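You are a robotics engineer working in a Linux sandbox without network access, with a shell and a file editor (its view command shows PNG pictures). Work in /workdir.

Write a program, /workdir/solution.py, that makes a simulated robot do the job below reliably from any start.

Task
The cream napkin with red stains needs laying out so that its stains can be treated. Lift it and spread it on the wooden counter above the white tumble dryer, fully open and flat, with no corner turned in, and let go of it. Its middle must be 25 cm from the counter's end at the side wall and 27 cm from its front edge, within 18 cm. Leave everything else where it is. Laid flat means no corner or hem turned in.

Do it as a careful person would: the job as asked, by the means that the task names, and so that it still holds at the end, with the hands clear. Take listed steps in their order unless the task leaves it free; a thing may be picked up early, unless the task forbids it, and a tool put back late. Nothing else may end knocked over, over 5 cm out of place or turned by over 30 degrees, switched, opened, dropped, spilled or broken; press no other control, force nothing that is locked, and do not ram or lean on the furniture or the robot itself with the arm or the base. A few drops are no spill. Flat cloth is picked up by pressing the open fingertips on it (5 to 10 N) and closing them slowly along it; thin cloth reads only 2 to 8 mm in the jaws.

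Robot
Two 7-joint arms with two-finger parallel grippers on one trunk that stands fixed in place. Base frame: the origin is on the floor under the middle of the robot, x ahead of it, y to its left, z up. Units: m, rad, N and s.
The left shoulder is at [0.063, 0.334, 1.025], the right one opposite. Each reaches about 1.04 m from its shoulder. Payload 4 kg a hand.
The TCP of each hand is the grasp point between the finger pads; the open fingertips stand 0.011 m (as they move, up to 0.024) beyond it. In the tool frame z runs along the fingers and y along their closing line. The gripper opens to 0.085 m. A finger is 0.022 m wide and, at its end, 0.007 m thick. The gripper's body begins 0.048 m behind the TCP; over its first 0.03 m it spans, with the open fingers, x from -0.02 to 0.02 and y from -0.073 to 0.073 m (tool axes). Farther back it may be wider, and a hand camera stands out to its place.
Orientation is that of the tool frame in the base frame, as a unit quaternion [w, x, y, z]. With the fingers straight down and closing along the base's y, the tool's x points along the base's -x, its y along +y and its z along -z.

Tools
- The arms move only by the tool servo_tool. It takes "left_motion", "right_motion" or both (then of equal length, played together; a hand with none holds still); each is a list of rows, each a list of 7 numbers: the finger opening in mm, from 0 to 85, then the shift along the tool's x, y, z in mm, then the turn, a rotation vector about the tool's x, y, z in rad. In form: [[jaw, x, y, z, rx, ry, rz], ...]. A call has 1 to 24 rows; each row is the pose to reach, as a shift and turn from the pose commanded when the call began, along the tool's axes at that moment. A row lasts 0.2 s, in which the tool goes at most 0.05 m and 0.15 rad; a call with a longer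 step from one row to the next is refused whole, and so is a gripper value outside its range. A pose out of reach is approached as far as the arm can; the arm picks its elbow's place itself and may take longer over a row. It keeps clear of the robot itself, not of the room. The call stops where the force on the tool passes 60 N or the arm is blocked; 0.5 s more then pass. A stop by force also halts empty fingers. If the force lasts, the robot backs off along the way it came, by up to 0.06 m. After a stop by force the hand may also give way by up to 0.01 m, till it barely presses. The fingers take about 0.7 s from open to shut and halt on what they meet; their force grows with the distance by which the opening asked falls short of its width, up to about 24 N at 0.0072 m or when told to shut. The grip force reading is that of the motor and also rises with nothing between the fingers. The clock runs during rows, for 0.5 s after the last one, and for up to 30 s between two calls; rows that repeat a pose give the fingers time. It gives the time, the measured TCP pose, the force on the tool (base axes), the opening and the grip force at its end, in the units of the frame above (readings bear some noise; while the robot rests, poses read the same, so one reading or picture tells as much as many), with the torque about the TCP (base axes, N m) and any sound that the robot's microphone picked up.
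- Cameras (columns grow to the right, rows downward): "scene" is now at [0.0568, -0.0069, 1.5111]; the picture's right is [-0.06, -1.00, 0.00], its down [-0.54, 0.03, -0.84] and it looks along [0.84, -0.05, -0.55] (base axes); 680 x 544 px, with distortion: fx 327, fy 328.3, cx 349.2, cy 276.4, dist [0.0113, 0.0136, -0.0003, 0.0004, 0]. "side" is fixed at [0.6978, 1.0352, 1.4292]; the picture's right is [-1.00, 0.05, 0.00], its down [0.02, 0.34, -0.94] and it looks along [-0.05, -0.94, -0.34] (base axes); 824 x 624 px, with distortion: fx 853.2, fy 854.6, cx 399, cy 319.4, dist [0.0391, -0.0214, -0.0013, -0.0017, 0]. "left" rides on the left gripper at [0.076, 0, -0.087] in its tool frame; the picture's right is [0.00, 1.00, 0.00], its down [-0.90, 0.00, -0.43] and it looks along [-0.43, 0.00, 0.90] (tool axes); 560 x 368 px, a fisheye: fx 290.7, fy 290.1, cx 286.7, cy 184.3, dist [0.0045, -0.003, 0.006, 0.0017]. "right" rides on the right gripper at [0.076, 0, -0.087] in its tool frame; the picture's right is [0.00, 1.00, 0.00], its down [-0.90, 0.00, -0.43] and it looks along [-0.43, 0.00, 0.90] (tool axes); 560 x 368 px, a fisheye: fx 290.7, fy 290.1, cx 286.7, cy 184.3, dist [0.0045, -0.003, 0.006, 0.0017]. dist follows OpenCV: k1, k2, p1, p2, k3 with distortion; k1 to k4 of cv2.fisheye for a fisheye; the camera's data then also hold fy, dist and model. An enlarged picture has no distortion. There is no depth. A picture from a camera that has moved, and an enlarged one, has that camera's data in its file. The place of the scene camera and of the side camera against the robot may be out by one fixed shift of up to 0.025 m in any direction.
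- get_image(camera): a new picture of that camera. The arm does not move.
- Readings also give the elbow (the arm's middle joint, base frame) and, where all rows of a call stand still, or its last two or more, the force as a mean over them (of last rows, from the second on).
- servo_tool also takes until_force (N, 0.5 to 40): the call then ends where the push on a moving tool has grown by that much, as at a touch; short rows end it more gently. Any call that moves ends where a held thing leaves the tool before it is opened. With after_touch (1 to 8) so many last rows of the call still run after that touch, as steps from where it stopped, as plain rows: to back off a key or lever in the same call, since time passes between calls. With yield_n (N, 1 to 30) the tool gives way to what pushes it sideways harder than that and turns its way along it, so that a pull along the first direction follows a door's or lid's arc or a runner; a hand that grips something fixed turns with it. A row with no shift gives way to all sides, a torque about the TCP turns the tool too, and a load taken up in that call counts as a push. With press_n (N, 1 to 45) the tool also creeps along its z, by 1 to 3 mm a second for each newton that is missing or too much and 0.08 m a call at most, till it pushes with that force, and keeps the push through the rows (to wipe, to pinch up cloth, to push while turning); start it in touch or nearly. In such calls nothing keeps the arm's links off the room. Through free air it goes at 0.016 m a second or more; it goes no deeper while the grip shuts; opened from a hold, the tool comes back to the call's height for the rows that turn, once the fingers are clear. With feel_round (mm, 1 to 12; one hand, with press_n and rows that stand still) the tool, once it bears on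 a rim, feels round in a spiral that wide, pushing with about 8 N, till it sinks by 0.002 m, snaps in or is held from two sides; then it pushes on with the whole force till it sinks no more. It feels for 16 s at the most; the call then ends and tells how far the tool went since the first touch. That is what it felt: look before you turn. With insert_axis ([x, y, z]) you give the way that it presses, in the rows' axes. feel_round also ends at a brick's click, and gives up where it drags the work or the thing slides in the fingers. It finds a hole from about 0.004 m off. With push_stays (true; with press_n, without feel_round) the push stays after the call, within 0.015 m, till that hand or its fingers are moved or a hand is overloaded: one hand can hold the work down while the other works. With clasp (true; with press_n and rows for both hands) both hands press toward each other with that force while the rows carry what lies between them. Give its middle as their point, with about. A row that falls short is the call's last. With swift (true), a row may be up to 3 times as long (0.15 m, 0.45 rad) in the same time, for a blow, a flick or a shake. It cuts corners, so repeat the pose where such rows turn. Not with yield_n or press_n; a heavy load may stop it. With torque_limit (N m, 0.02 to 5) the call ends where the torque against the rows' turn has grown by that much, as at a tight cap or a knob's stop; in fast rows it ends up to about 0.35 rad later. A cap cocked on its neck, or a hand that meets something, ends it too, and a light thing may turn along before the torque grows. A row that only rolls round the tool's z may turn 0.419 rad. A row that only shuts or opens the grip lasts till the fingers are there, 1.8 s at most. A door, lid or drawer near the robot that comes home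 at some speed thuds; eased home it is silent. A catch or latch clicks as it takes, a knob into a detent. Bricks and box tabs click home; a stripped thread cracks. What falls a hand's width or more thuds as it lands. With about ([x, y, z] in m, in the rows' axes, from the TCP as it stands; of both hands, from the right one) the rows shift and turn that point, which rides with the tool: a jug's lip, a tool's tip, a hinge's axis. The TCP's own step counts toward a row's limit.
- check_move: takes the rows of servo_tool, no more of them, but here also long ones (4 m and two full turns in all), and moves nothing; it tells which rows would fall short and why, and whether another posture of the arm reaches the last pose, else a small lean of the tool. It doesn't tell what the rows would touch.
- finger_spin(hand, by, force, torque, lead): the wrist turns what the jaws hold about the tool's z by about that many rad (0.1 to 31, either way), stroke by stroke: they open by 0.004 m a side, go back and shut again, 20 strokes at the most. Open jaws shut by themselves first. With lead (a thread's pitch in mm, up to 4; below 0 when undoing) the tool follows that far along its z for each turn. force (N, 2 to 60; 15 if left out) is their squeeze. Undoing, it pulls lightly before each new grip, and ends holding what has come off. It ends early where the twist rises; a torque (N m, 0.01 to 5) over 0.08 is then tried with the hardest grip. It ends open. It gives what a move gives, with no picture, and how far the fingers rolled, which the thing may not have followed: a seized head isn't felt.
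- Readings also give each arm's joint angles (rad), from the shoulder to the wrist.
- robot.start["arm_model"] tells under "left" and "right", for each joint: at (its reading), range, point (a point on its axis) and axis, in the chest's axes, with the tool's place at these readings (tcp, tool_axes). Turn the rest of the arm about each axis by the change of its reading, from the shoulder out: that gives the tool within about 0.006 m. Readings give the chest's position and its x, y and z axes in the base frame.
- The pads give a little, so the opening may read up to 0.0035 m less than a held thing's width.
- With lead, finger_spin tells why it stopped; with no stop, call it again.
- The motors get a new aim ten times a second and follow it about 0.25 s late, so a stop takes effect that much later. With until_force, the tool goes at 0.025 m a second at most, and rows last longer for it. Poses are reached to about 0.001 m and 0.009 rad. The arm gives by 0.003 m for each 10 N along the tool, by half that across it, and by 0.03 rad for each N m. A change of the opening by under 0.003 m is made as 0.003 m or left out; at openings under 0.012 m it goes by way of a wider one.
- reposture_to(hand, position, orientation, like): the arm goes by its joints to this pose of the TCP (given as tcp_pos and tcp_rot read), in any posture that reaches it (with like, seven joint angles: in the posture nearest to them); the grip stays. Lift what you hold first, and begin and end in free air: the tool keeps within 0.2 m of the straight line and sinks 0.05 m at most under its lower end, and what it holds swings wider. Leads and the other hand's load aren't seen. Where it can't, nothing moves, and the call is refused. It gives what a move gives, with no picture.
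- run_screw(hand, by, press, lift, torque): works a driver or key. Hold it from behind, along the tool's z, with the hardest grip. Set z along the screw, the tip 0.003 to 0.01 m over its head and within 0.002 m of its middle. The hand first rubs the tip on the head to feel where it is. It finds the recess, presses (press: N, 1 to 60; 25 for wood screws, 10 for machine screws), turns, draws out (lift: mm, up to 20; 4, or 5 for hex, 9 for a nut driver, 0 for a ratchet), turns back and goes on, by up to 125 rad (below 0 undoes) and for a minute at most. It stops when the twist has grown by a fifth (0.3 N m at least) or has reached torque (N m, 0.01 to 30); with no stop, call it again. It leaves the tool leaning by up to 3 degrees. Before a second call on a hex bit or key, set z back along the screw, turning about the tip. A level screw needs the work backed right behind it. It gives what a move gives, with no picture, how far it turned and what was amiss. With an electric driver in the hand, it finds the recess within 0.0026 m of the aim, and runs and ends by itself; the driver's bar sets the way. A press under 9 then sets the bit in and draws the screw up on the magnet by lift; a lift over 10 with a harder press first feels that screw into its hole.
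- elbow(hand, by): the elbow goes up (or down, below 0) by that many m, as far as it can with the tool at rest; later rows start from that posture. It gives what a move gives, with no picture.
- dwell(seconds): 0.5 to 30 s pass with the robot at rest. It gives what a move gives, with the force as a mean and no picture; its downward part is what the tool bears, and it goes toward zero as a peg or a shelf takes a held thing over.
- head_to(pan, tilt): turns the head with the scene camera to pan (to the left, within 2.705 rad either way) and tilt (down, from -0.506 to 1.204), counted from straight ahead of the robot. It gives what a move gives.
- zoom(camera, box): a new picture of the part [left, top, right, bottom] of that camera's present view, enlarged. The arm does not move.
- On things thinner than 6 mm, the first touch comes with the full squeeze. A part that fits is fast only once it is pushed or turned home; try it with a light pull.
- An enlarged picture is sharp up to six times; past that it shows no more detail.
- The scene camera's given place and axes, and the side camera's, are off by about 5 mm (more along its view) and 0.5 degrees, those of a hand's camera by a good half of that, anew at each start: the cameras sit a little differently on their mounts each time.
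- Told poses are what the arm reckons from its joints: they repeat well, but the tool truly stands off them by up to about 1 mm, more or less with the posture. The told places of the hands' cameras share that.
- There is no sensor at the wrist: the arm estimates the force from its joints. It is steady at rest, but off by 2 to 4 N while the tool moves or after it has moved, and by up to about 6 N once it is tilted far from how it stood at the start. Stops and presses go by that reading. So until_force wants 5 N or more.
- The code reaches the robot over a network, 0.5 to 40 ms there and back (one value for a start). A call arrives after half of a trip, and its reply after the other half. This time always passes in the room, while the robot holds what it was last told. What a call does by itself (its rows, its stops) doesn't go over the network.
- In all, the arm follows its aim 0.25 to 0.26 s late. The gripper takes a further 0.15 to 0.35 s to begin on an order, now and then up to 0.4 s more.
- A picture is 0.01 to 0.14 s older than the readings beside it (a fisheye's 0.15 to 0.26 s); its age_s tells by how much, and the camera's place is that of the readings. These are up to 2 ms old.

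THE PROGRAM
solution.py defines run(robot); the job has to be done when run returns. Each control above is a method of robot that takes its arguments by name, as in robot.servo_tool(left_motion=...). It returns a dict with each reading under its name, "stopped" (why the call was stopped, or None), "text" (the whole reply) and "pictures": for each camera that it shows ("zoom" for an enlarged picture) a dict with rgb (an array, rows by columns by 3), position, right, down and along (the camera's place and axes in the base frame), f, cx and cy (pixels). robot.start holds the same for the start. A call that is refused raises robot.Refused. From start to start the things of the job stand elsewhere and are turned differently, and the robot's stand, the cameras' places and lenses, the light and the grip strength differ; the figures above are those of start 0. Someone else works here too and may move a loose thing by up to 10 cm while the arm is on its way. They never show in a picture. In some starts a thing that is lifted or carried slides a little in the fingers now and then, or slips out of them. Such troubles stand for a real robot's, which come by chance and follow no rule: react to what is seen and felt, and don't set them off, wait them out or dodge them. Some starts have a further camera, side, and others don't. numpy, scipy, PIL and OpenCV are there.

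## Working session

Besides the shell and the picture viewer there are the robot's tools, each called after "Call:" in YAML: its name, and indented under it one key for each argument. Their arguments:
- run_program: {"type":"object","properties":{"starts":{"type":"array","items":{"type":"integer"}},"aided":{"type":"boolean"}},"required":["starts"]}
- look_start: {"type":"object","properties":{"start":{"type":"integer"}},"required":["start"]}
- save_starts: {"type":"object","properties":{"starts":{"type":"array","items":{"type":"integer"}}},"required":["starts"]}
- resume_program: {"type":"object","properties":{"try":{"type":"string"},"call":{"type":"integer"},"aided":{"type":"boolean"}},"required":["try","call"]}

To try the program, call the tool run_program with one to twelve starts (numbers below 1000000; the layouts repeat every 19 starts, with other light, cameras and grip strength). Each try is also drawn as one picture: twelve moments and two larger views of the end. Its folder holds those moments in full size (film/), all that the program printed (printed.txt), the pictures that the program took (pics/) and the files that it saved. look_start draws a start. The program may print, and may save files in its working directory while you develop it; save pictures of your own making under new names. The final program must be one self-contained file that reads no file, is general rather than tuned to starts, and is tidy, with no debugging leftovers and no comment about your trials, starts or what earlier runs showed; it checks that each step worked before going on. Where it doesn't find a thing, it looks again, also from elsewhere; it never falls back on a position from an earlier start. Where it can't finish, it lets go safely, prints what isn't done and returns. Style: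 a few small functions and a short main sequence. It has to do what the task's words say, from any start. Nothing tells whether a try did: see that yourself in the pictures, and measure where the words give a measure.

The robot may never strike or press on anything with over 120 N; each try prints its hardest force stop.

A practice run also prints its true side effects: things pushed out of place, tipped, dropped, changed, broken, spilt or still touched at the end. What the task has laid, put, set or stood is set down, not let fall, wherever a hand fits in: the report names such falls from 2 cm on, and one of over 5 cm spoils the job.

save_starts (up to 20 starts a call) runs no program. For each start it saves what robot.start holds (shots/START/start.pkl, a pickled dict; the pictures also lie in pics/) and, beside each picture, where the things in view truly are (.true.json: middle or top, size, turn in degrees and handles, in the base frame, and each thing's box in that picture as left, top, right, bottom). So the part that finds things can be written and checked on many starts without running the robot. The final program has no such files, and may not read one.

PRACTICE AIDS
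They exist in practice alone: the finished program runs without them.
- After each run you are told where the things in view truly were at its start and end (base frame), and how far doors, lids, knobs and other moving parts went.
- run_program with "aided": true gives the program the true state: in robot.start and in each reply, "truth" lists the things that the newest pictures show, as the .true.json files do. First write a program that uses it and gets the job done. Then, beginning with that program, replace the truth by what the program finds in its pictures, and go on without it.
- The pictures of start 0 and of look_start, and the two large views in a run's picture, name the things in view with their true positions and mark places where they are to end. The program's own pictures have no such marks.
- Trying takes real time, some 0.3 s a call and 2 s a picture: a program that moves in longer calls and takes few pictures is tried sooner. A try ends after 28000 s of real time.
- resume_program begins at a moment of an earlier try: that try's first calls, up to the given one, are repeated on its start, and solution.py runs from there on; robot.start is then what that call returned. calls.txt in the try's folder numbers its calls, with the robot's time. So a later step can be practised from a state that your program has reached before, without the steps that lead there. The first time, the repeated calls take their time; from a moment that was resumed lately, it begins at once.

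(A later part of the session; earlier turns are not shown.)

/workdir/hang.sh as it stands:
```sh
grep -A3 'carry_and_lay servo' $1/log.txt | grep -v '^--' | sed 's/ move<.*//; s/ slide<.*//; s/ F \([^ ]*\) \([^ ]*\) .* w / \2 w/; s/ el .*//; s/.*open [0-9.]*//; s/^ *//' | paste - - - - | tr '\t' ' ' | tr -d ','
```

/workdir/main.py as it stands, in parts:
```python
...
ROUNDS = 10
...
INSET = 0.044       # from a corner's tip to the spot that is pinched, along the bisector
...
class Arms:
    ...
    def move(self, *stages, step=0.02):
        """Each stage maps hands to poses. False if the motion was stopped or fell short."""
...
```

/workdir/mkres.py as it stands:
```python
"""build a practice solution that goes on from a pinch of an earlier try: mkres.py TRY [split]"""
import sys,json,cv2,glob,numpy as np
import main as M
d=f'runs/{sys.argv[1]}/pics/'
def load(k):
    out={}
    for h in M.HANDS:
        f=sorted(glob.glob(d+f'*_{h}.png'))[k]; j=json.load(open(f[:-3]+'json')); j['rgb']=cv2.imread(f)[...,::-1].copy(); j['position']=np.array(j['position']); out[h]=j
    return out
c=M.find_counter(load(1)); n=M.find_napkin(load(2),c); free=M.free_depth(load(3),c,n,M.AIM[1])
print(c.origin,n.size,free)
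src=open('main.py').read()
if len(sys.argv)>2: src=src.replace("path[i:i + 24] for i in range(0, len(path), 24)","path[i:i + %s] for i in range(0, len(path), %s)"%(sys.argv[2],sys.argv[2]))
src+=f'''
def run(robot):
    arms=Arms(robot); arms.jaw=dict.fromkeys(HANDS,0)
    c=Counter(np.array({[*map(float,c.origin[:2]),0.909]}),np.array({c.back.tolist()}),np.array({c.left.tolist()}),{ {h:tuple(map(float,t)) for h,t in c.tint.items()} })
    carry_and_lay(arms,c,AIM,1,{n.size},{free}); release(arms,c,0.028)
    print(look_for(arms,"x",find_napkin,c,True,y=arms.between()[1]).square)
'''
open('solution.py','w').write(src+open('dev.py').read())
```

```bash
cd /workdir && bash hang.sh runs/024_start6005; tail -30 runs/024_start6005/log.txt | cut -c1-200; ls runs/024_start6005 runs/024_start6005/pics runs/024_start6005/film
```

```text
#1 [49.7] l 0.707 0.379 1.227 -0.9 w0.0019 r 0.694 0.112 1.226 1.9 w0.0016 [[0.734 0.435 0.982] [0.683 0.38 1.205] [0.682 0.109 1.18] [0.727 0.144 0.942]]
#2 [55.1] l 0.686 -0.095 1.224 -0.8 w0.0019 r 0.680 -0.355 1.230 1.9 w0.0013 [[0.678 -0.08 0.977] [0.665 -0.096 1.2] [0.653 -0.356 1.192] [0.693 -0.327 0.94]]
#3 [56.0] l 0.685 -0.135 1.224 -1.2 w0.0019 r 0.679 -0.394 1.231 1.6 w0.0013 [[0.677 -0.123 0.978] [0.663 -0.136 1.2] [0.652 -0.395 1.193] [0.691 -0.367 0.941]]
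#4 [58.9] l 0.873 -0.138 1.214 -2.1 w0.0019 r 0.863 -0.402 1.223 2.6 w0.0013 [[0.855 -0.13 0.982] [0.862 -0.15 1.184] [0.854 -0.402 1.178] [0.881 -0.367 0.943]]
#5 [60.4] l 0.881 -0.138 1.198 -1.9 w0.0019 r 0.872 -0.402 1.208 1.9 w0.0016 [[0.871 -0.123 0.965] [0.871 -0.15 1.168] [0.862 -0.402 1.162] [0.894 -0.367 0.928]]
#6 [66.5] l 0.609 -0.142 0.939 -0.5 w0.0019 r 0.603 -0.389 0.938 0.6 w0.0013 [[0.826 -0.122 0.911] [0.579 -0.134 0.927] [0.57 -0.404 0.916] [0.825 -0.372 0.911]]
     l 0.609 -0.143 0.936 F 1.0 0.1 3.1 w 0.0019 el 0.35 0.12 1.25 q 0.6 1.0 -0.3 0.6 0.2 1.4 0.0
     r 0.603 -0.389 0.937 F -1.6 0.9 4.2 w 0.0013 el 0.30 -0.31 1.37 q 0.1 0.6 0.5 1.5 -0.4 1.1 1.0
     T [0.711, -0.261, 0.914] top 0.94 open 0.84 [[0.826, -0.122, 0.911], [0.58, -0.133, 0.925], [0.57, -0.404, 0.916], [0.825, -0.372, 0.911]]
#9 [73.7] slide<release servo_tool {'press_n': 4} stop=None
     l 0.610 -0.140 0.935 F 1.7 -1.3 4.5 w 0.0365 el 0.35 0.12 1.25 q 0.6 1.0 -0.3 0.6 0.2 1.4 0.0
     r 0.603 -0.393 0.936 F -0.6 1.0 3.6 w 0.0368 el 0.30 -0.31 1.37 q 0.1 0.6 0.5 1.5 -0.4 1.1 1.1
     T [0.711, -0.261, 0.913] top 0.938 open 0.88 [[0.826, -0.122, 0.911], [0.574, -0.121, 0.917], [0.562, -0.395, 0.912], [0.824, -0.373, 0.911]]
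#10 [76.2] slide<release servo_tool {'press_n': 4} stop=None
     l 0.583 -0.129 0.935 F 3.1 0.0 4.5 w 0.0368 el 0.33 0.14 1.28 q 0.6 0.9 -0.3 0.8 0.2 1.3 -0.0
     r 0.576 -0.402 0.936 F 0.9 1.2 4.5 w 0.0368 el 0.28 -0.31 1.38 q 0.1 0.5 0.5 1.6 -0.4 1.0 1.1
     T [0.691, -0.267, 0.913] top 0.935 open 0.93 [[0.821, -0.124, 0.914], [0.556, -0.107, 0.913], [0.536, -0.404, 0.915], [0.8, -0.385, 0.911]]
#11 [77.5] slide<release servo_tool {} stop=None
     l 0.560 -0.121 0.986 F 1.8 -0.1 -0.4 w 0.0365 el 0.31 0.15 1.31 q 0.6 0.8 -0.3 0.8 0.2 1.3 -0.0
     r 0.553 -0.406 0.988 F 0.2 2.3 -0.1 w 0.0365 el 0.24 -0.31 1.40 q 0.1 0.4 0.5 1.5 -0.4 1.1 1.1
     T [0.689, -0.267, 0.913] top 0.935 open 0.93 [[0.819, -0.124, 0.914], [0.557, -0.106, 0.915], [0.533, -0.403, 0.914], [0.798, -0.386, 0.911]]
#12 [79.3] slide<release servo_tool {} stop=None
     l 0.539 -0.113 1.041 F 0.6 -0.2 0.2 w 0.0851 el 0.30 0.16 1.33 q 0.6 0.8 -0.3 0.8 0.2 1.4 -0.0
     r 0.531 -0.410 1.043 F -2.3 0.3 0.6 w 0.0851 el 0.21 -0.32 1.42 q 0.1 0.4 0.5 1.5 -0.3 1.3 1.0
     T [0.689, -0.267, 0.913] top 0.935 open 0.93 [[0.819, -0.124, 0.914], [0.557, -0.106, 0.915], [0.533, -0.403, 0.914], [0.798, -0.386, 0.911]]
#13 [83.3] swing<look_for reposture_to {'hand': 'right'} stop=None
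     l 0.539 -0.113 1.041 F 0.8 -0.1 0.5 w 0.0851 el 0.30 0.16 1.33 q 0.6 0.8 -0.3 0.8 0.2 1.4 -0.0
     r 0.461 -0.300 1.250 F -0.8 0.2 2.3 w 0.0851 el -0.05 -0.34 1.43 q 0.0 -0.3 -0.1 1.7 0.1 1.0 -0.1
     T [0.689, -0.267, 0.913] top 0.935 open 0.93 [[0.819, -0.124, 0.914], [0.557, -0.106, 0.915], [0.533, -0.403, 0.914], [0.798, -0.386, 0.911]]
#14 [86.5] swing<look_for reposture_to {'hand': 'left'} stop=None
     l 0.460 0.100 1.250 F 2.4 -0.9 -0.1 w 0.0851 el 0.05 0.34 1.45 q 0.2 -0.0 -0.6 1.5 0.6 1.2 -0.9
     r 0.461 -0.300 1.250 F -0.6 0.2 2.0 w 0.0851 el -0.05 -0.34 1.43 q 0.0 -0.3 -0.1 1.7 0.1 1.0 -0.1
     T [0.689, -0.267, 0.913] top 0.935 open 0.93 [[0.819, -0.124, 0.914], [0.557, -0.106, 0.915], [0.533, -0.403, 0.914], [0.798, -0.386, 0.911]]
#15 [0.0] pictures<look_for get_image {'camera': 'left'} stop=None
#16 [0.0] pictures<look_for get_image {'camera': 'right'} stop=None
   > find_napkin: mid [ 0.692 -0.275  0.909] size 0.290 sq 0.886 [ 0.539 -0.406]/40/89 [ 0.822 -0.402]/143/128 [ 0.829 -0.13 ]/-90/84 [ 0.564 -0.11 ]/-55/71
runs/024_start6005:
calls.txt
film
film.png
final01.pkl
log.txt
pics
printed.txt
solution.py

runs/024_start6005/film:
00_45s.png
01_50s.png
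02_50s.png
03_55s.png
04_60s.png
05_66s.png
06_66s.png
07_74s.png
08_79s.png
09_87s.png
10_87s.png
11_87s.png

runs/024_start6005/pics:
050_left.json
050_left.png
051_right.json
051_right.png
```

View /workdir/runs/024_start6005/film.png

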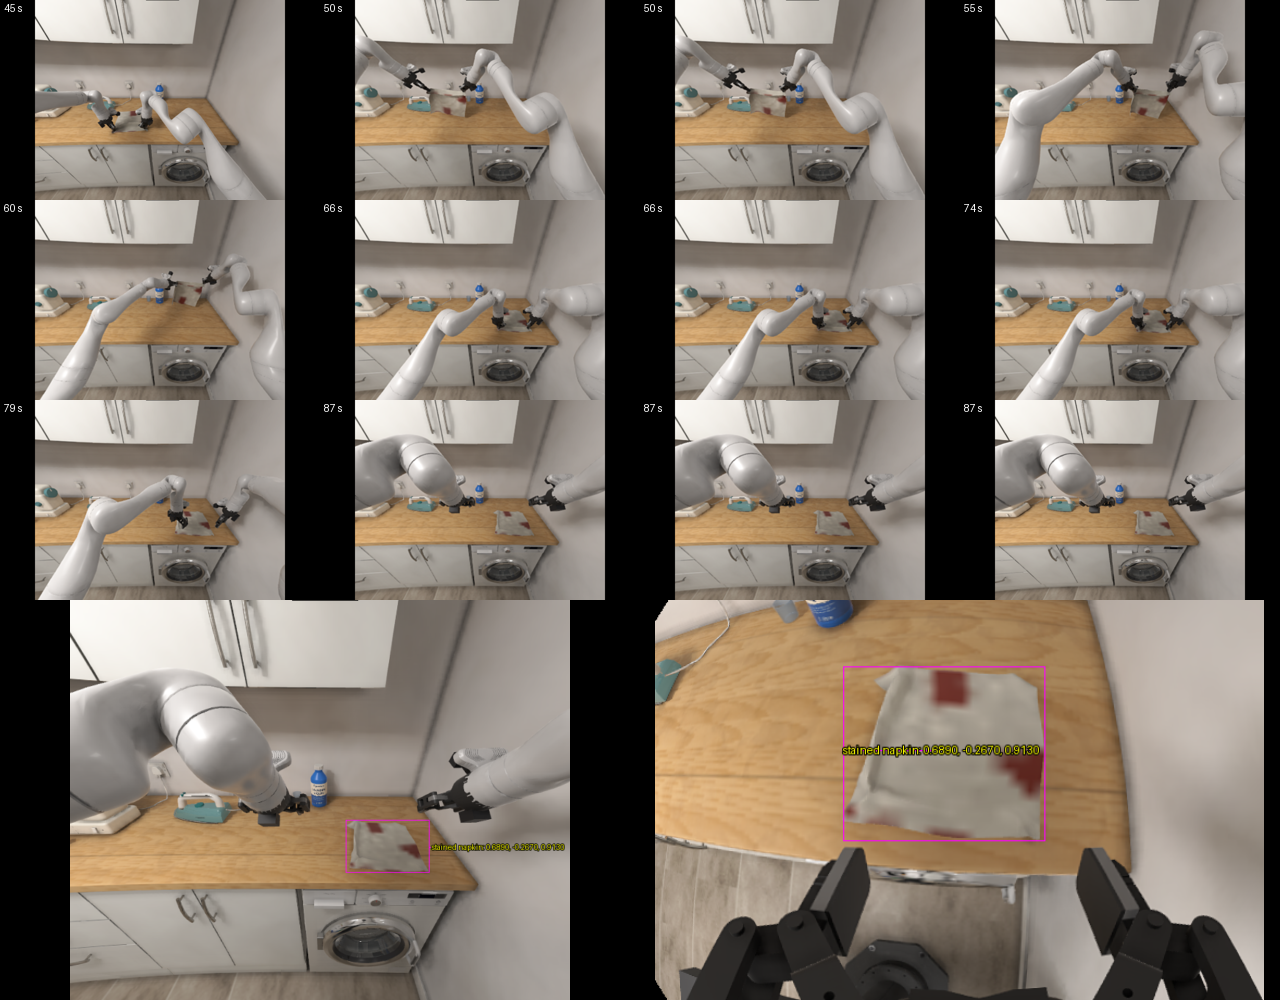

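```bash
cd /workdir && for r in $(ls runs | cut -c1-3 | sort -u); do n=$(ls -d runs/${r}_* | wc -l); t=$(cat runs/${r}_*/log.txt 2>/dev/null | grep -c '^     T'); echo -n "$r:$n:$t  "; done; echo; for d in runs/014_* runs/015_*; do echo $d $(bash hang.sh $d | sed -n 3p | cut -c1-200); done 2>/dev/null | head -30
```

```text
002:1:0  003:1:0  004:12:0  005:8:150  006:6:229  007:6:158  008:1:20  009:6:479  010:1:22  011:8:309  012:4:154  013:4:157  014:3:66  015:12:0  016:6:367  017:6:630  018:6:782  019:6:953  020:8:0  021:12:0  022:1:0  023:1:20  024:1:14  
runs/014_start11 #23 [59.1] l 0.936 -0.008 1.172 -5.5 w0.0019 r 0.955 -0.247 1.176 5.7 w0.0019 [[0.938 0.031 0.942] [0.94 0.005 1.131] [0.935 -0.248 1.147] [1.012 -0.24 0.922]]
runs/014_start2 #23 [61.8] l 0.889 -0.147 1.174 -6.6 w0.002 r 0.888 -0.382 1.185 7.2 w0.0016 [[0.92 -0.118 0.936] [0.884 -0.141 1.134] [0.859 -0.379 1.154] [0.95 -0.406 0.938]]
runs/014_start5 #23 [55.5] l 0.861 -0.185 1.176 -2.7 w0.0021 r 0.838 -0.435 1.190 5.8 w0.0021 [[0.927 -0.171 0.938] [0.864 -0.187 1.142] [0.812 -0.435 1.164] [0.895 -0.462 0.937]]
runs/015_start100 r 0.832 -0.447 1.188 9.7 w0.0019 #24 [57.1] l 0.611 -0.179 0.941 -7.4 w0.0019 r 0.583 -0.423 0.938 7.7 w0.0019
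runs/015_start101 r 0.911 -0.320 1.189 7.5 w0.0019 #41 [111.8] l 0.615 -0.080 0.941 -4.8 w0.0016 r 0.611 -0.316 0.937 6.1 w0.0016
runs/015_start102 r 0.920 -0.344 1.176 1.6 w0.0015 #24 [64.9] l 0.629 -0.116 0.938 -1.9 w0.002 r 0.632 -0.346 0.938 0.5 w0.0015
runs/015_start103 r 0.946 -0.305 1.182 7.0 w0.002 #24 [60.4] l 0.639 -0.097 0.939 -4.2 w0.002 r 0.652 -0.329 0.937 4.5 w0.0016
runs/015_start104 r 0.931 -0.317 1.179 5.3 w0.002 #24 [59.0] l 0.626 -0.087 0.939 -5.3 w0.002 r 0.631 -0.323 0.937 4.8 w0.002
runs/015_start105 r 0.867 -0.404 1.183 5.1 w0.0014 #24 [60.5] l 0.632 -0.159 0.938 -3.4 w0.0022 r 0.617 -0.391 0.938 4.7 w0.0014
runs/015_start106 r 0.967 -0.268 1.185 0.5 w0.0015 #24 [67.6] l 0.633 -0.054 0.937 -0.4 w0.0019 r 0.651 -0.293 0.939 -0.3 w0.0015
runs/015_start107 r 0.833 -0.467 1.191 11.1 w0.0019 #24 [55.5] l 0.599 -0.220 0.938 -5.2 w0.0015 r 0.582 -0.457 0.937 6.3 w0.0015
runs/015_start108 r 0.836 -0.431 1.185 11.4 w0.0019 #24 [63.8] l 0.600 -0.169 0.938 -5.2 w0.0019 r 0.573 -0.406 0.937 5.6 w0.0019
runs/015_start109 r 0.846 -0.442 1.189 4.8 w0.0019 #24 [64.5] l 0.600 -0.194 0.939 -3.0 w0.0019 r 0.585 -0.430 0.937 3.4 w0.0019
runs/015_start110 r 0.883 -0.399 1.180 3.1 w0.0019 #24 [64.2] l 0.631 -0.162 0.939 -5.2 w0.0019 r 0.626 -0.398 0.938 4.1 w0.0019
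runs/015_start111 r 0.869 -0.400 1.185 7.6 w0.0032 #24 [65.0] l 0.627 -0.149 0.940 -4.2 w0.0016 r 0.614 -0.389 0.938 5.8 w0.0024
```

```bash
cd /workdir && for d in runs/011_* runs/012_* runs/013_* runs/014_* runs/016_*; do echo ${d#runs/} $(bash hang.sh $d | sed -n 2p | cut -c1-200); done 2>/dev/null | head -30; echo; cat runs/021_start*/printed.txt | head -20; grep -n "legs = " -A5 main_v[1-5].py | cut -c1-150
```

```text
011_start21
011_start53
011_start57
011_start59
011_start62
011_start67
011_start68
011_start72
012_start21
012_start53
012_start62
012_start68
013_start0
013_start11
013_start5
013_start6
014_start11 #22 [55.8] l 0.706 -0.015 1.213 -4.0 w0.0019 r 0.723 -0.248 1.216 1.9 w0.0019 [[0.745 0.024 0.966] [0.689 0.008 1.18] [0.692 -0.252 1.201] [0.752 -0.25 0.939]]
014_start2 #22 [58.9] l 0.719 -0.131 1.216 -3.8 w0.002 r 0.721 -0.361 1.223 7.5 w0.0016 [[0.745 -0.1 0.963] [0.703 -0.112 1.183] [0.683 -0.361 1.203] [0.762 -0.398 0.965]]
014_start5 #22 [52.4] l 0.686 -0.131 1.217 -3.8 w0.0021 r 0.664 -0.378 1.226 6.8 w0.0021 [[0.717 -0.109 0.959] [0.678 -0.12 1.186] [0.632 -0.38 1.21] [0.693 -0.409 0.96]]
016_start0 #36 [83.8] l 0.688 -0.132 1.213 -2.5 w0.0016 r 0.690 -0.369 1.220 3.2 w0.002 [[0.715 -0.087 0.96] [0.678 -0.14 1.16] [0.657 -0.366 1.193] [0.721 -0.389 0.948]]
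016_start1 #36 [76.6] l 0.689 -0.102 1.214 -5.4 w0.0016 r 0.682 -0.334 1.221 7.4 w0.0016 [[0.727 -0.062 0.969] [0.671 -0.081 1.184] [0.647 -0.334 1.205] [0.708 -0.35 0.951]]
016_start11 #22 [55.2] l 0.665 0.466 1.216 -0.1 w0.03 [[0.748 0.213 0.914] [0.631 0.208 0.967] [0.669 0.199 1.186] [0.763 0.213 0.943]] #23 [57.2]
016_start3 #51 [103.3] l 0.700 -0.045 1.218 -4.8 w0.002 r 0.723 -0.273 1.220 4.4 w0.002 [[0.726 -0.012 0.962] [0.681 -0.047 1.185] [0.688 -0.286 1.188] [0.761 -0.313 0.97]]
016_start4 #52 [118.9] l 0.561 0.185 1.196 -1.7 w0.0016 r 0.569 -0.019 1.194 -0.3 w0.0016 [[0.578 0.192 1.129] [0.517 0.202 0.92] [0.549 -0.082 0.956] [0.565 -0.036 1.139]]
016_start7 #22 [52.1] l 0.696 -0.075 1.216 -5.6 w0.0019 r 0.699 -0.319 1.224 7.9 w0.0019 [[0.722 -0.04 0.965] [0.677 -0.066 1.194] [0.67 -0.312 1.2] [0.73 -0.342 0.961]]

The napkin lies flat, its middle 8 cm from the place asked.
The napkin lies flat, its middle 7 cm from the place asked.
The napkin lies flat, its middle 8 cm from the place asked.
The napkin lies flat, its middle 8 cm from the place asked.
The napkin lies flat, its middle 8 cm from the place asked.
The napkin lies flat, its middle 8 cm from the place asked.
The napkin lies flat, its middle 8 cm from the place asked.
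The napkin lies flat, its middle 8 cm from the place asked.
Not done: the napkin does not lie flat in its place; its middle is 33 cm from it.
The napkin lies flat, its middle 7 cm from the place asked.
The napkin lies flat, its middle 8 cm from the place asked.
The napkin lies flat, its middle 7 cm from the place asked.
main_v1.py:115:            legs = {h: (stage[h][0] - p, (r.inv() * stage[h][1]).as_rotvec()) for h, (p, r) in last.items()}
main_v1.py-116-            count = 1 + int(max(max(np.linalg.norm(d) / step, np.linalg.norm(w) / 0.13) for d, w in legs.values()))
main_v1.py-117-            path += [{h: (p + part * legs[h][0], r * Rotation.from_rotvec(part * legs[h][1]))
main_v1.py-118-                      for h, (p, r) in last.items()} for part in np.linspace(0, 1, count + 1)[1:]]
main_v1.py-119-            last = stage
main_v1.py-120-        return all(self.play({hand: [self.row(hand, *poses[hand]) for poses in piece] for hand in last})
--
main_v1.py:363:    legs = [[stage(0, source, side - 0.01, np.interp(source, (0.35, 0.75), (10, 45)))],
main_v1.py-364-            [stage(0, lane, side - 0.01), stage(first - 0.06, lane, side - 0.02), stage(first, lane, side - 0.04)],
main_v1.py-365-            [stage(first - 0.005, lane, side - 0.055), stage(first - 0.1, lane, side - 0.1),
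main_v1.py-366-             stage(last + 0.02, lane, 0.04, 30), stage(last, lane, 0.025, 35), stage(last, lane, 0.003, 35)]]
main_v1.py-367-    return all(arms.move(*leg) and len(arms.holding()) == 2 for leg in legs)
main_v1.py-368-
--
main_v2.py:115:            legs = {h: (stage[h][0] - p, (r.inv() * stage[h][1]).as_rotvec()) for h, (p, r) in last.items()}
main_v2.py-116-            count = 1 + int(max(max(np.linalg.norm(d) / step, np.linalg.norm(w) / 0.13) for d, w in legs.values()))
main_v2.py-117-            path += [{h: (p + part * legs[h][0], r * Rotation.from_rotvec(part * legs[h][1]))
main_v2.py-118-                      for h, (p, r) in last.items()} for part in np.linspace(0, 1, count + 1)[1:]]
main_v2.py-119-            last = stage
main_v2.py-120-        return all(self.play({hand: [self.row(hand, *poses[hand]) for poses in piece] for hand in last})
--
main_v2.py:371:    legs = [[stage(0, source, side - 0.01, np.interp(source, (0.35, 0.75), (10, 45)))],
main_v2.py-372-            [stage(0, lane, side - 0.01), stage(first - 0.06, lane, side - 0.02), stage(first, lane, side - 0.04)],
main_v2.py-373-            [stage(first - 0.005, lane, side - 0.055), stage(first - 0.1, lane, side - 0.1),
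main_v2.py-374-             stage(last + 0.02, lane, 0.04, 30), stage(last, lane, 0.025, 35), stage(last, lane, 0.003, 35)]]
main_v2.py-375-    return all(arms.move(*leg) and len(arms.holding()) == 2 for leg in legs)
main_v2.py-376-
--
main_v3.py:118:            legs = {h: (stage[h][0] - p, (r.inv() * stage[h][1]).as_rotvec()) for h, (p, r) in last.items()}
main_v3.py-119-            count = 1 + int(max(max(np.linalg.norm(d) / step, np.linalg.norm(w) / 0.13) for d, w in legs.values()))
main_v3.py-120-            path += [{h: (p + part * legs[h][0], r * Rotation.from_rotvec(part * legs[h][1]))
main_v3.py-121-                      for h, (p, r) in last.items()} for part in np.linspace(0, 1, count + 1)[1:]]
main_v3.py-122-            last = stage
main_v3.py-123-        return all(self.play({hand: [self.row(hand, *poses[hand]) for poses in piece] for hand in last})
--
main_v3.py:386:    legs = [[stage(0, source, side - 0.01, np.interp(source, (0.35, 0.75), (10, 45)))],
main_v3.py-387-            [stage(0, lane, side - 0.01), stage(first - 0.06, lane, side - 0.02), stage(first, lane, side - 0.04)],
main_v3.py-388-            [stage(first - 0.005, lane, side - 0.055), stage(first - 0.1, lane, side - 0.1),
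main_v3.py-389-             stage(last + 0.02, lane, 0.04, 30), stage(last, lane, 0.025, 35), stage(last, lane, 0.003, 35)]]
main_v3.py-390-    return all(arms.move(*leg) and len(arms.holding()) == 2 for leg in legs)
main_v3.py-391-
--
main_v4.py:123:            legs = {h: (stage[h][0] - p, (r.inv() * stage[h][1]).as_rotvec()) for h, (p, r) in last.items()}
main_v4.py-124-            count = 1 + int(max(max(np.linalg.norm(d) / step, np.linalg.norm(w) / 0.13) for d, w in legs.values()))
main_v4.py-125-            path += [{h: (p + part * legs[h][0], r * Rotation.from_rotvec(part * legs[h][1]))
main_v4.py-126-                      for h, (p, r) in last.items()} for part in np.linspace(0, 1, count + 1)[1:]]
main_v4.py-127-            last = stage
main_v4.py-128-        return all(self.play({hand: [self.row(hand, *poses[hand]) for poses in piece] for hand in last})
--
main_v4.py:399:    legs = [[stage(0, source, side - 0.01, np.interp(source, (0.35, 0.75), (10, 45)))],
main_v4.py-400-            [stage(0, lane, side - 0.01), stage(first - 0.06, lane, side - 0.02), stage(first, lane, side - 0.04)],
main_v4.py-401-            [stage(first - 0.005, lane, side - 0.055), stage(first - 0.1, lane, side - 0.1),
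main_v4.py-402-             stage(last + 0.02, lane, 0.04, 30), stage(last, lane, 0.025, 35), stage(last, lane, 0.003, 35)]]
main_v4.py-403-    return all(arms.move(*leg) and len(arms.holding()) == 2 for leg in legs)
main_v4.py-404-
--
main_v5.py:124:            legs = {h: (stage[h][0] - p, (r.inv() * stage[h][1]).as_rotvec()) for h, (p, r) in last.items()}
main_v5.py-125-            count = 1 + int(max(max(np.linalg.norm(d) / step, np.linalg.norm(w) / 0.13) for d, w in legs.values()))
main_v5.py-126-            path += [{h: (p + part * legs[h][0], r * Rotation.from_rotvec(part * legs[h][1]))
main_v5.py-127-                      for h, (p, r) in last.items()} for part in np.linspace(0, 1, count + 1)[1:]]
main_v5.py-128-            last = stage
main_v5.py-129-        return all(self.play({hand: [self.row(hand, *poses[hand]) for poses in piece] for hand in last})
--
main_v5.py:397:    legs = [[(0, source, side - 0.01, np.interp(source, (0.35, 0.75), (10, 45)))],
main_v5.py-398-            [(0, lane, side - 0.01)],
main_v5.py-399-            [(first - 0.06, lane, side - 0.02), (first, lane, side - 0.04)],
main_v5.py-400-            [(first - 0.005, lane, side - 0.055), (first - 0.1, lane, side - 0.1),
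main_v5.py-401-             (last + 0.02, lane, 0.04, 30), (last, lane, 0.025, 35), (last, lane, 0.003, 35)]]
main_v5.py-402-    return all(arms.move(*(stage(*point) for point in leg)) and len(arms.holding()) == 2 for leg in legs)
```

```bash
cd /workdir && diff runs/015_start100/solution.py main_v6.py | grep -v '^---' | cut -c1-170 | head -150; grep -n "half" runs/020_start114/solution.py | cut -c1-170
```

```text
10c10
< ROUNDS = 8
> ROUNDS = 10
16,17c16,17
< WRIST_TO_TCP, TCP_TO_TIPS, WRIST_REACH = 0.31, 0.026, 0.71
< INSET = 0.044       # from a corner to its pinch, along the bisector
> WRIST_TO_TCP, TCP_TO_TIPS, WRIST_REACH, PINCH_REACH = 0.31, 0.026, 0.71, 0.93
> INSET = 0.044       # from a corner's tip to the spot that is pinched, along the bisector
18a19,20
> TAUT_N = 3          # pull that keeps the held edge straight
> GIVE = 0.0007       # way by which each hand eases that pull by a newton
26c28
< Grip = namedtuple("Grip", "corners yaw way whole")      # way: 1 by the near edge, -1 by the far edge
> Grip = namedtuple("Grip", "spots yaw way whole")        # way: 1 by the near edge, -1 by the far edge
50a53,57
> def lane_ahead(counter):
>     """The distance from the wall at which both arms reach best."""
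>     return to_counter(counter, np.zeros(3))[1] + 0.05
> 
> 
88a96,98
>     def between(self):
>         return (self.tips("left") + self.tips("right")) / 2
> 
93c103
<         return all(np.linalg.norm(self.place(hand) - place) < 0.012 and (self.turn(hand).inv() * turn).magnitude() < 0.2
>         return all(np.linalg.norm(self.place(hand) - place) < 0.025 and (self.turn(hand).inv() * turn).magnitude() < 0.2
236,237c246,247
< def is_square(corners, middle, size):
<     """True if the outline has four equal sides and all four corners fully out."""
> def squareness(corners, middle, size):
>     """Near 1 if the outline has four equal sides and all four corners fully out."""
239c249
<         return False
>         return 0.0
243c253
<     return sides.min() > 0.94 * sides.max() and spokes.min() > 0.94 * size
>     return min(sides.min() / sides.max(), spokes.min() / size)
246,247c256,257
< def find_napkin(pictures, counter):
<     """The stained cloth on the counter from the better view, or None. It is square if all clear views say so."""
> def find_napkin(pictures, counter, handled=False):
>     """The cloth with the stains, or None. Once handled it may hide them, so the work area counts as well."""
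249c259
<     views = []
>     views, work_area = [], handled & (depth < 0.33) & (along < lane_ahead(counter) + 0.18)
253c263
<         mask = best_patch(cloth, stain & cloth, 5)
>         mask = best_patch(cloth, cloth & (stain | work_area), 5)
259c269
<             views.append((merit, clear, Napkin(middle, size, corners, mask, is_square(corners, middle, size))))
>             views.append((merit, clear, Napkin(middle, size, corners, mask, squareness(corners, middle, size))))
262,263c272,273
<     best = max(views, key=lambda view: view[0])[2]
<     return best._replace(square=best.square and all(napkin.square for _, clear, napkin in views if clear > 0.95))
>     _, clearest, best = max(views, key=lambda view: view[0])
>     return best._replace(square=np.mean([napkin.square for _, clear, napkin in views if clear > clearest - 0.02]))
275,277c285,287
< def drift(picture, tint, napkin, corner, span=32, search=20):
<     """How far a close view shows the cloth round a corner from where it was seen before."""
<     i, j = np.round(((corner.tip + INSET * corner.inward)[:2] - GRID[0, 0]) / CELL).astype(int)
> def drift(picture, tint, napkin, spot, span=32, search=20):
>     """How far a close view shows the cloth round a spot from where it was seen before."""
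>     i, j = np.round((spot[:2] - GRID[0, 0]) / CELL).astype(int)
280c290
<     wood, cloth, _ = surfaces(picture, tint, corner.tip[2], grid)
>     wood, cloth, _ = surfaces(picture, tint, spot[2], grid)
299,301c309,324
< def choose_grip(napkin, counter, side):
<     """The ends of the edge that looks most like a whole hem, the near one if it can be; else one corner."""
<     grips, clear_of_wall = [], to_counter(counter, napkin.middle)[1] > 0.45
> def hover(hand, grip):
>     """The hand's pose above its spot: slanted to the edge, but less so the farther the arm is stretched."""
>     arm = (grip.spots[hand] - SHOULDER[hand])[:2]
>     limits = heading(arm) + np.array([-1, 1]) * np.interp(np.linalg.norm(arm), (0.62, 0.78), (55, 15))
>     return reaching(hand, grip.spots[hand] + 0.06 * UP, np.clip(grip.yaw - 45 * SIDE[hand], *limits))
> 
> 
> def has_room(hand, grip, counter):
>     from_wall = to_counter(counter, SHOULDER[hand] + shoulder_to_wrist(hand, *hover(hand, grip)))[1]
>     return from_wall > 0.11 and np.linalg.norm(grip.spots[hand] - SHOULDER[hand]) < PINCH_REACH
> 
> 
> def edge_grips(napkin, counter, side, laid):
>     """Yields (cost, grip) for each edge of the outline: cheap if like a hem, dear if it was just laid."""
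>     is_open = napkin.size > 0.9 * side
>     tried_twice = [grip.whole for grip in laid[-2:]] == [True, True]
305,315c328,345
<         if length > 0.75 and across > 0.65:
<             whole = flaw < 0.1 and napkin.size > 0.9 * side
<             grips.append((flaw, Grip({"left": a, "right": b}, heading(a.tip - b.tip) - 90, 1, whole)))
<         elif length > 0.75 and across < -0.65 and clear_of_wall:
<             grips.append((flaw + 0.1, Grip({"left": b, "right": a}, heading(b.tip - a.tip) - 90, -1, False)))
<     for corner in napkin.corners:
<         hand, yaw = "left" if corner.inward[1] < 0 else "right", np.clip(heading(corner.inward), -50, 50)
<         grips.append((10 + corner.angle / 100 - corner.inward[0], Grip({hand: corner}, yaw + 45 * SIDE[hand], 1, False)))
<     if not grips:
<         raise Unfinished("the napkin shows no corner to take")
<     return min(grips, key=lambda entry: entry[0])[1]
>         way, whole = 1 if across > 0 else -1, is_open and across > 0.65 and flaw < 0.25 and not tried_twice
>         just_laid = any(across * grip.way > 0.9 for grip in laid[-1:])
>         spots = [corner.tip + (1 if is_open else 0.7) * INSET * corner.inward for corner in (a, b)[::way]]
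>         if length > 0.6:
>             yield (0 if whole else flaw + np.interp(across, (-1, 0, 1), (0.1, 0.15, 0)) + just_laid,
>                    Grip(dict(zip(HANDS, spots)), heading(way * (a.tip - b.tip)) - 90, way, whole))
> 
> 
> def choose_grip(napkin, counter, side, laid):
>     """The best edge that both hands can reach; failing that, the best corner for one hand."""
>     grips = list(edge_grips(napkin, counter, side, laid))
>     grips += [(10 + corner.angle / 100 - corner.inward[0] + SIDE[hand] * corner.inward[1],
>                Grip({hand: corner.tip + 0.7 * INSET * corner.inward}, 0, 1, False))
>               for corner in napkin.corners for hand in HANDS]
>     for _, grip in sorted(grips, key=lambda entry: entry[0]):
>         if all(has_room(hand, grip, counter) for hand in grip.spots):
>             return grip
>     raise Unfinished("the napkin shows no corner within reach")
321,322c351,352
<         return {hand: drift(picture, counter.tint[hand], napkin, grip.corners[hand])
<                 for hand, picture in arms.pictures(spots).items()}
>         return {hand: drift(picture, counter.tint[hand], napkin, grip.spots[hand])
>                 for hand, picture in arms.pictures(hands).items()}
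324,327c354,356
<     spots = {hand: corner.tip + INSET * corner.inward for hand, corner in grip.corners.items()}
<     for hand in sorted(spots, key=lambda hand: -SIDE[hand] * napkin.middle[1]):
<         if not arms.swing(hand, reaching(hand, spots[hand] + 0.06 * UP, grip.yaw - 45 * SIDE[hand])):
<             return False
>     hands = sorted(grip.spots, key=lambda hand: -SIDE[hand] * napkin.middle[1])
>     if not all(arms.swing(hand, hover(hand, grip)) for hand in hands):
>         return False
331,332c360,361
<     arms.slide({hand: spots[hand] + seen[hand] + 0.025 * UP - arms.tips(hand) for hand in spots}, 3, PINCH_MM)
<     if any(arms.slide({hand: -0.075 * UP}, 22, until_force=5) for hand in spots):
>     arms.slide({hand: grip.spots[hand] + seen[hand] + 0.025 * UP - arms.tips(hand) for hand in hands}, 3, PINCH_MM)
>     if any(arms.slide({hand: -0.075 * UP}, 22, until_force=5) for hand in hands):
335c364
<         counter.origin[2] = min(arms.tips(hand)[2] for hand in spots)
>         counter.origin[2] = min(arms.tips(hand)[2] for hand in hands)
349a379,385
> def half_span(arms):
>     """Half the distance at which the hands keep the edge taut without tugging it out of the fingers."""
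>     edge = arms.tips("left") - arms.tips("right")
>     pull = np.subtract(arms.state["right_force"], arms.state["left_force"]) @ unit(edge) / 2
>     return np.linalg.norm(edge) / 2 - GIVE * max(0, pull - TAUT_N)
> 
> 
353,354c389,390
<         places = {hand: to_base(counter, spot[0] + way * behind, along + SIDE[hand] * half, height) for hand in HANDS}
<         return {hand: reaching(hand, places[hand], heading(counter.back) + yaw)
>         middle, half = to_base(counter, spot[0] + way * behind, along, height), half_span(arms) * counter.left
378:def half_span(arms):
388:        middle, half = to_base(counter, spot[0] + way * behind, along, height), half_span(arms) * counter.left
389:        return {hand: reaching(hand, middle + SIDE[hand] * half, heading(counter.back) + yaw)
392:    source, lane = max(to_counter(counter, arms.between())[1], half_span(arms) + 0.17), spot[1]
```

```bash
cd /workdir && for d in runs/020_*; do echo ${d#runs/} $(grep -A2 'carry_and_lay servo' $d/log.txt | grep -v '^--' | grep -v '^#' | sed 's/ el .*//; s/^ *//' | sed -n '3,4p'); done; sed -n 1,60p runs/022_start6005/log.txt 2>/dev/null | cut -c1-220
```

```text
020_start112 l 0.672 -0.156 1.205 F -1.2 -4.9 1.1 w 0.0019 r 0.661 -0.388 1.214 F 1.3 4.0 1.5 w 0.0016
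020_start113 l 0.691 -0.041 1.221 F 0.5 -3.3 -1.9 w 0.002 r 0.707 -0.277 1.225 F 0.0 4.9 0.2 w 0.002
020_start114 l 0.693 -0.130 1.211 F 0.5 -4.4 0.9 w 0.002 r 0.693 -0.356 1.221 F 1.6 5.6 1.9 w 0.002
020_start115 l 0.688 -0.103 1.214 F 0.8 -2.9 -1.4 w 0.0016 r 0.681 -0.342 1.222 F -0.7 4.0 -0.2 w 0.0016
020_start116 l 0.716 -0.116 1.216 F 0.7 -3.8 -0.6 w 0.0017 r 0.715 -0.354 1.224 F 1.7 4.2 -1.5 w 0.002
020_start117 l 0.698 -0.036 1.217 F 1.3 -0.2 -1.2 w 0.0017 r 0.723 -0.274 1.221 F -0.8 3.9 1.6 w 0.0017
020_start118 l 0.699 -0.046 1.220 F -0.5 -1.7 -0.9 w 0.002 r 0.709 -0.282 1.230 F 1.4 4.7 -0.1 w 0.002
020_start2 l 0.721 -0.132 1.214 F 1.4 -3.6 0.8 w 0.0023 r 0.721 -0.359 1.223 F -0.4 4.5 0.2 w 0.002
```

Call:
save_starts:
  starts: [2001,3002,4003,5004,6005,7006,8007,9008,10009,11010,12011,13012]

```text
shots/2001: start.pkl, pics/000_scene.true.json, pics/000_right.true.json, pics/000_left.true.json, pics/000_side.true.json
shots/3002: start.pkl, pics/000_scene.true.json, pics/000_right.true.json, pics/000_left.true.json, pics/000_side.true.json
shots/4003: start.pkl, pics/000_scene.true.json, pics/000_right.true.json, pics/000_left.true.json, pics/000_side.true.json
shots/5004: start.pkl, pics/000_scene.true.json, pics/000_right.true.json, pics/000_left.true.json, pics/000_side.true.json
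shots/6005: start.pkl, pics/000_scene.true.json, pics/000_right.true.json, pics/000_left.true.json, pics/000_side.true.json
shots/7006: start.pkl, pics/000_scene.true.json, pics/000_right.true.json, pics/000_left.true.json, pics/000_side.true.json
shots/8007: start.pkl, pics/000_scene.true.json, pics/000_right.true.json, pics/000_left.true.json, pics/000_side.true.json
shots/9008: start.pkl, pics/000_scene.true.json, pics/000_right.true.json, pics/000_left.true.json, pics/000_side.true.json
shots/10009: start.pkl, pics/000_scene.true.json, pics/000_right.true.json, pics/000_left.true.json, pics/000_side.true.json
shots/11010: start.pkl, pics/000_scene.true.json, pics/000_right.true.json, pics/000_left.true.json, pics/000_side.true.json
shots/12011: start.pkl, pics/000_scene.true.json, pics/000_right.true.json, pics/000_left.true.json, pics/000_side.true.json
shots/13012: start.pkl, pics/000_scene.true.json, pics/000_right.true.json, pics/000_left.true.json, pics/000_side.true.json
```

```bash
cd /workdir && ls shots shots/6005 shots/6005/pics runs/021_start6005/pics | head -90; cat shots/6005/pics/*scene*.true.json | head -50
```

```text
runs/021_start6005/pics:
000_left.json
000_left.png
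000_right.json
000_right.png
000_scene.json
000_scene.png
000_side.json
000_side.png
005_left.json
005_left.png
006_right.json
006_right.png
007_left.json
007_left.png
008_right.json
008_right.png
009_left.json
009_left.png
010_right.json
010_right.png
014_left.json
014_left.png
015_right.json
015_right.png
020_left.json
020_left.png
021_right.json
021_right.png
046_left.json
046_left.png
047_right.json
047_right.png
050_left.json
050_left.png
051_right.json
051_right.png
055_right.json
055_right.png
056_left.json
056_left.png
061_right.json
061_right.png
062_left.json
062_left.png
084_left.json
084_left.png
085_right.json
085_right.png
088_left.json
088_left.png
089_right.json
089_right.png
094_right.json
094_right.png
095_left.json
095_left.png
100_right.json
100_right.png
101_left.json
101_left.png
121_left.json
121_left.png
122_right.json
122_right.png
125_left.json
125_left.png
126_right.json
126_right.png
129_left.json
129_left.png
130_right.json
130_right.png
135_left.json
135_left.png
136_right.json
136_right.png
155_left.json
155_left.png
156_right.json
156_right.png
159_left.json
159_left.png
160_right.json
160_right.png
163_left.json
163_left.png
164_right.json
164_right.png
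169_left.json
{"time_s": 0.0, "things": [{"name": "stained napkin", "centre": [0.727, 0.254, 0.91], "corners": [[0.59, 0.094, 0.911], [0.892, 0.122, 0.911], [0.869, 0.425, 0.911], [0.568, 0.397, 0.911]], "top_z": 0.912, "own_corners": [[0.869, 0.425, 0.911], [0.568, 0.397, 0.911], [0.59, 0.094, 0.911], [0.892, 0.122, 0.911]], "lies_open": 1.0, "box": [201, 300, 311, 367]}, {"name": "folding space", "top": [0.756, -0.316, 0.91], "size": [0.38, 0.44], "yaw": -92.0}, {"name": "tumble dryer program dial", "centre": [0.506, -0.212, 0.776], "handles": [[0.504, -0.212, 0.776]], "moves": "turns", "axis": [1.0, -0.04, 0.0], "pivot": [0.516, -0.212, 0.776], "now": -0.0, "shut_open": [0.0, 315.0], "box": [405, 401, 424, 417]}, {"name": "tumble dryer power button", "centre": [0.508, -0.367, 0.76], "handles": [[0.506, -0.367, 0.76]], "moves": "slides", "axis": [1.0, -0.04, 0.0], "now": -0.0, "shut_open": [0.0, 0.002], "box": [463, 408, 468, 412]}]}
```

```bash
cd /workdir && cat > t_pinch.py <<'E'
import sys,json,glob,numpy as np
def tool(j):
    r,d,a=(np.array(j[k]) for k in('right','down','along'))
    T=np.array([[0,1,0],[-0.903,0,-0.43],[-0.43,0,0.903]])
    R=np.array([r,d,a]).T@T
    p=np.array(j['position'])-R@np.array([0.076,0,-0.087])
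    return p,R
for d in sorted(glob.glob(f'runs/{sys.argv[1]}_*')):
    s=d.split('start')[1]
    try: t=json.load(open(f'shots/{s}/pics/000_scene.true.json'))
    except Exception: continue
    C=np.array([x for x in t['things'] if 'napkin' in x['name']][0]['own_corners'])
    out=[]
    for h in('left','right'):
        j=json.load(open(sorted(glob.glob(d+f'/pics/*_{h}.json'))[5])); p,R=tool(j); tip=p+R[:,2]*0.026
        i=np.argmin(np.linalg.norm(C-tip,axis=1)); e=[C[(i+k)%4]-C[i] for k in(1,-1)]; e=sorted(e,key=lambda v:-v[0]); 
        out.append(f"{h[0]} deep {1000*(tip-C[i])@e[0]/np.linalg.norm(e[0]):.0f} in {1000*(tip-C[i])@e[1]/np.linalg.norm(e[1]):.0f} z {tip[2]:.3f} tilt {np.degrees(np.arccos(-R[2,2])):.0f} yaw {(np.degrees(np.arctan2(-R[1,1],-R[0,1])-np.arctan2(e[0][1],e[0][0]))-90+180)%360-180:.0f}")
    print(s,f'{np.linalg.norm(e[0]):.3f}',*out,sep='\t')
E
python t_pinch.py 021
```

```text
10009	0.303	l deep 32 in 36 z 0.909 tilt 8 yaw -46	r deep 38 in 31 z 0.908 tilt 12 yaw 44
11010	0.303	l deep -69 in -12 z 1.230 tilt 42 yaw -9	r deep -126 in -80 z 1.231 tilt 42 yaw -9
12011	0.302	l deep 34 in 41 z 0.908 tilt 8 yaw -46	r deep 40 in 38 z 0.910 tilt 16 yaw 44
13012	0.302	l deep 29 in 35 z 0.908 tilt 8 yaw -44	r deep 41 in 33 z 0.907 tilt 15 yaw 46
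2001	0.303	l deep 34 in 37 z 0.908 tilt 8 yaw -45	r deep 44 in 34 z 0.911 tilt 19 yaw 45
3002	0.304	l deep 30 in 35 z 0.909 tilt 8 yaw -46	r deep 30 in 34 z 0.909 tilt 10 yaw 44
4003	0.302	l deep -120 in -46 z 1.230 tilt 42 yaw -1	r deep -122 in -49 z 1.231 tilt 42 yaw -1
5004	0.303	l deep 28 in 36 z 0.909 tilt 8 yaw -46	r deep 34 in 29 z 0.909 tilt 15 yaw 44
6005	0.303	l deep 33 in 28 z 0.908 tilt 8 yaw -47	r deep 35 in 29 z 0.911 tilt 13 yaw 44
7006	0.303	l deep 34 in 41 z 0.909 tilt 8 yaw -45	r deep 45 in 41 z 0.908 tilt 9 yaw 45
8007	0.303	l deep 35 in 46 z 0.908 tilt 8 yaw -45	r deep 41 in 36 z 0.910 tilt 18 yaw 45
9008	0.303	l deep 33 in 33 z 0.909 tilt 8 yaw -47	r deep 41 in 38 z 0.910 tilt 15 yaw 43
```

```bash
cd /workdir && cat > setlegs.py <<'E'
import sys
V={'A':'''    legs = [[(0, source, side - 0.01, np.interp(source, (0.35, 0.75), (10, 45)))],
            [(0, lane, side - 0.01)],
            [(first - 0.03, lane, side - 0.01), (first - 0.005, lane, side - 0.03)],
            [(first - 0.12, lane, side - 0.1),
             (last + 0.02, lane, 0.04, 30), (last, lane, 0.025, 35), (last, lane, 0.003, 35)]]
''',
'B':'''    legs = [[(0, source, side - 0.01, np.interp(source, (0.35, 0.75), (10, 45)))],
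            [(0, lane, side - 0.01)],
            [(first - 0.03, lane, side - 0.01), (first, lane, side - 0.04)],
            [(first - 0.12, lane, side - 0.095)],
            [(last + 0.02, lane, 0.04, 30), (last, lane, 0.025, 35), (last, lane, 0.003, 35)]]
'''}
s=open('main.py').read()
old=s[s.index("    legs = [[(0, source"):s.index("    return all(arms.move(*(stage")]
open('main.py','w').write(s.replace(old,V[sys.argv[1]]))
E
python setlegs.py A; python mkres.py 021_start6005
```

```text
[ 0.4778036 -0.5576712  0.906    ] 0.29758360169874953 0.6133300967381222
```

Call:
resume_program:
  try: "021_start6005"
  call: 20
  aided: true

```text
start 6005: the program ran to its end; ended at 84 s after 15 calls; force stops 0; side effects: none; picture: runs/026_start6005/film.png
truly, at the start (base frame, m): stained napkin middle [0.727, 0.254, 0.91], its own corners [[0.869, 0.425, 0.911], [0.568, 0.397, 0.911], [0.59, 0.094, 0.911], [0.892, 0.122, 0.911]], 100% lying open; folding space top [0.756, -0.316, 0.91], turned -92.0 degrees; tumble dryer program dial middle [0.506, -0.212, 0.776], turned to -0.0 degrees (shut 0.0, open 315.0); tumble dryer power button middle [0.508, -0.367, 0.76], slid to -0.0 (shut 0.0, open 0.002)
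truly, at the end (base frame, m): stained napkin middle [0.689, -0.265, 0.911], its own corners [[0.85, -0.113, 0.911], [0.555, -0.107, 0.917], [0.533, -0.404, 0.914], [0.834, -0.416, 0.915]], 100% lying open; folding space top [0.756, -0.316, 0.91], turned -92.0 degrees
truly, parts that move: tumble dryer program dial turns from 0 (shut) to 315 (open) degrees: -0 at the start, -0 to -0 on the way, -0 at the end; tumble dryer power button slides from 0 (shut) to 2 (open) mm: -0 at the start, -0 to -0 on the way, -0 at the end; tumble dryer water tank slides from 0 (shut) to 200 (open) mm: 0 at the start, 0 to 0 on the way, 0 at the end; tumble dryer start button slides from 0 (shut) to 2 (open) mm: -0 at the start, -0 to -0 on the way, -0 at the end
0.9533628493592394
```

```bash
cd /workdir && cat > mkvar.sh <<'E'
# mkvar.sh INSET
sed "s/^INSET = 0.0[0-9]*/INSET = $1/; s/^ROUNDS = 10/ROUNDS = 1/" main.py | cat - dev.py > solution.py
E
bash mkvar.sh 0.052; grep -n "^INSET\|^ROUNDS" solution.py
```

```text
10:ROUNDS = 1
17:INSET = 0.052       # from a corner's tip to the spot that is pinched, along the bisector
```

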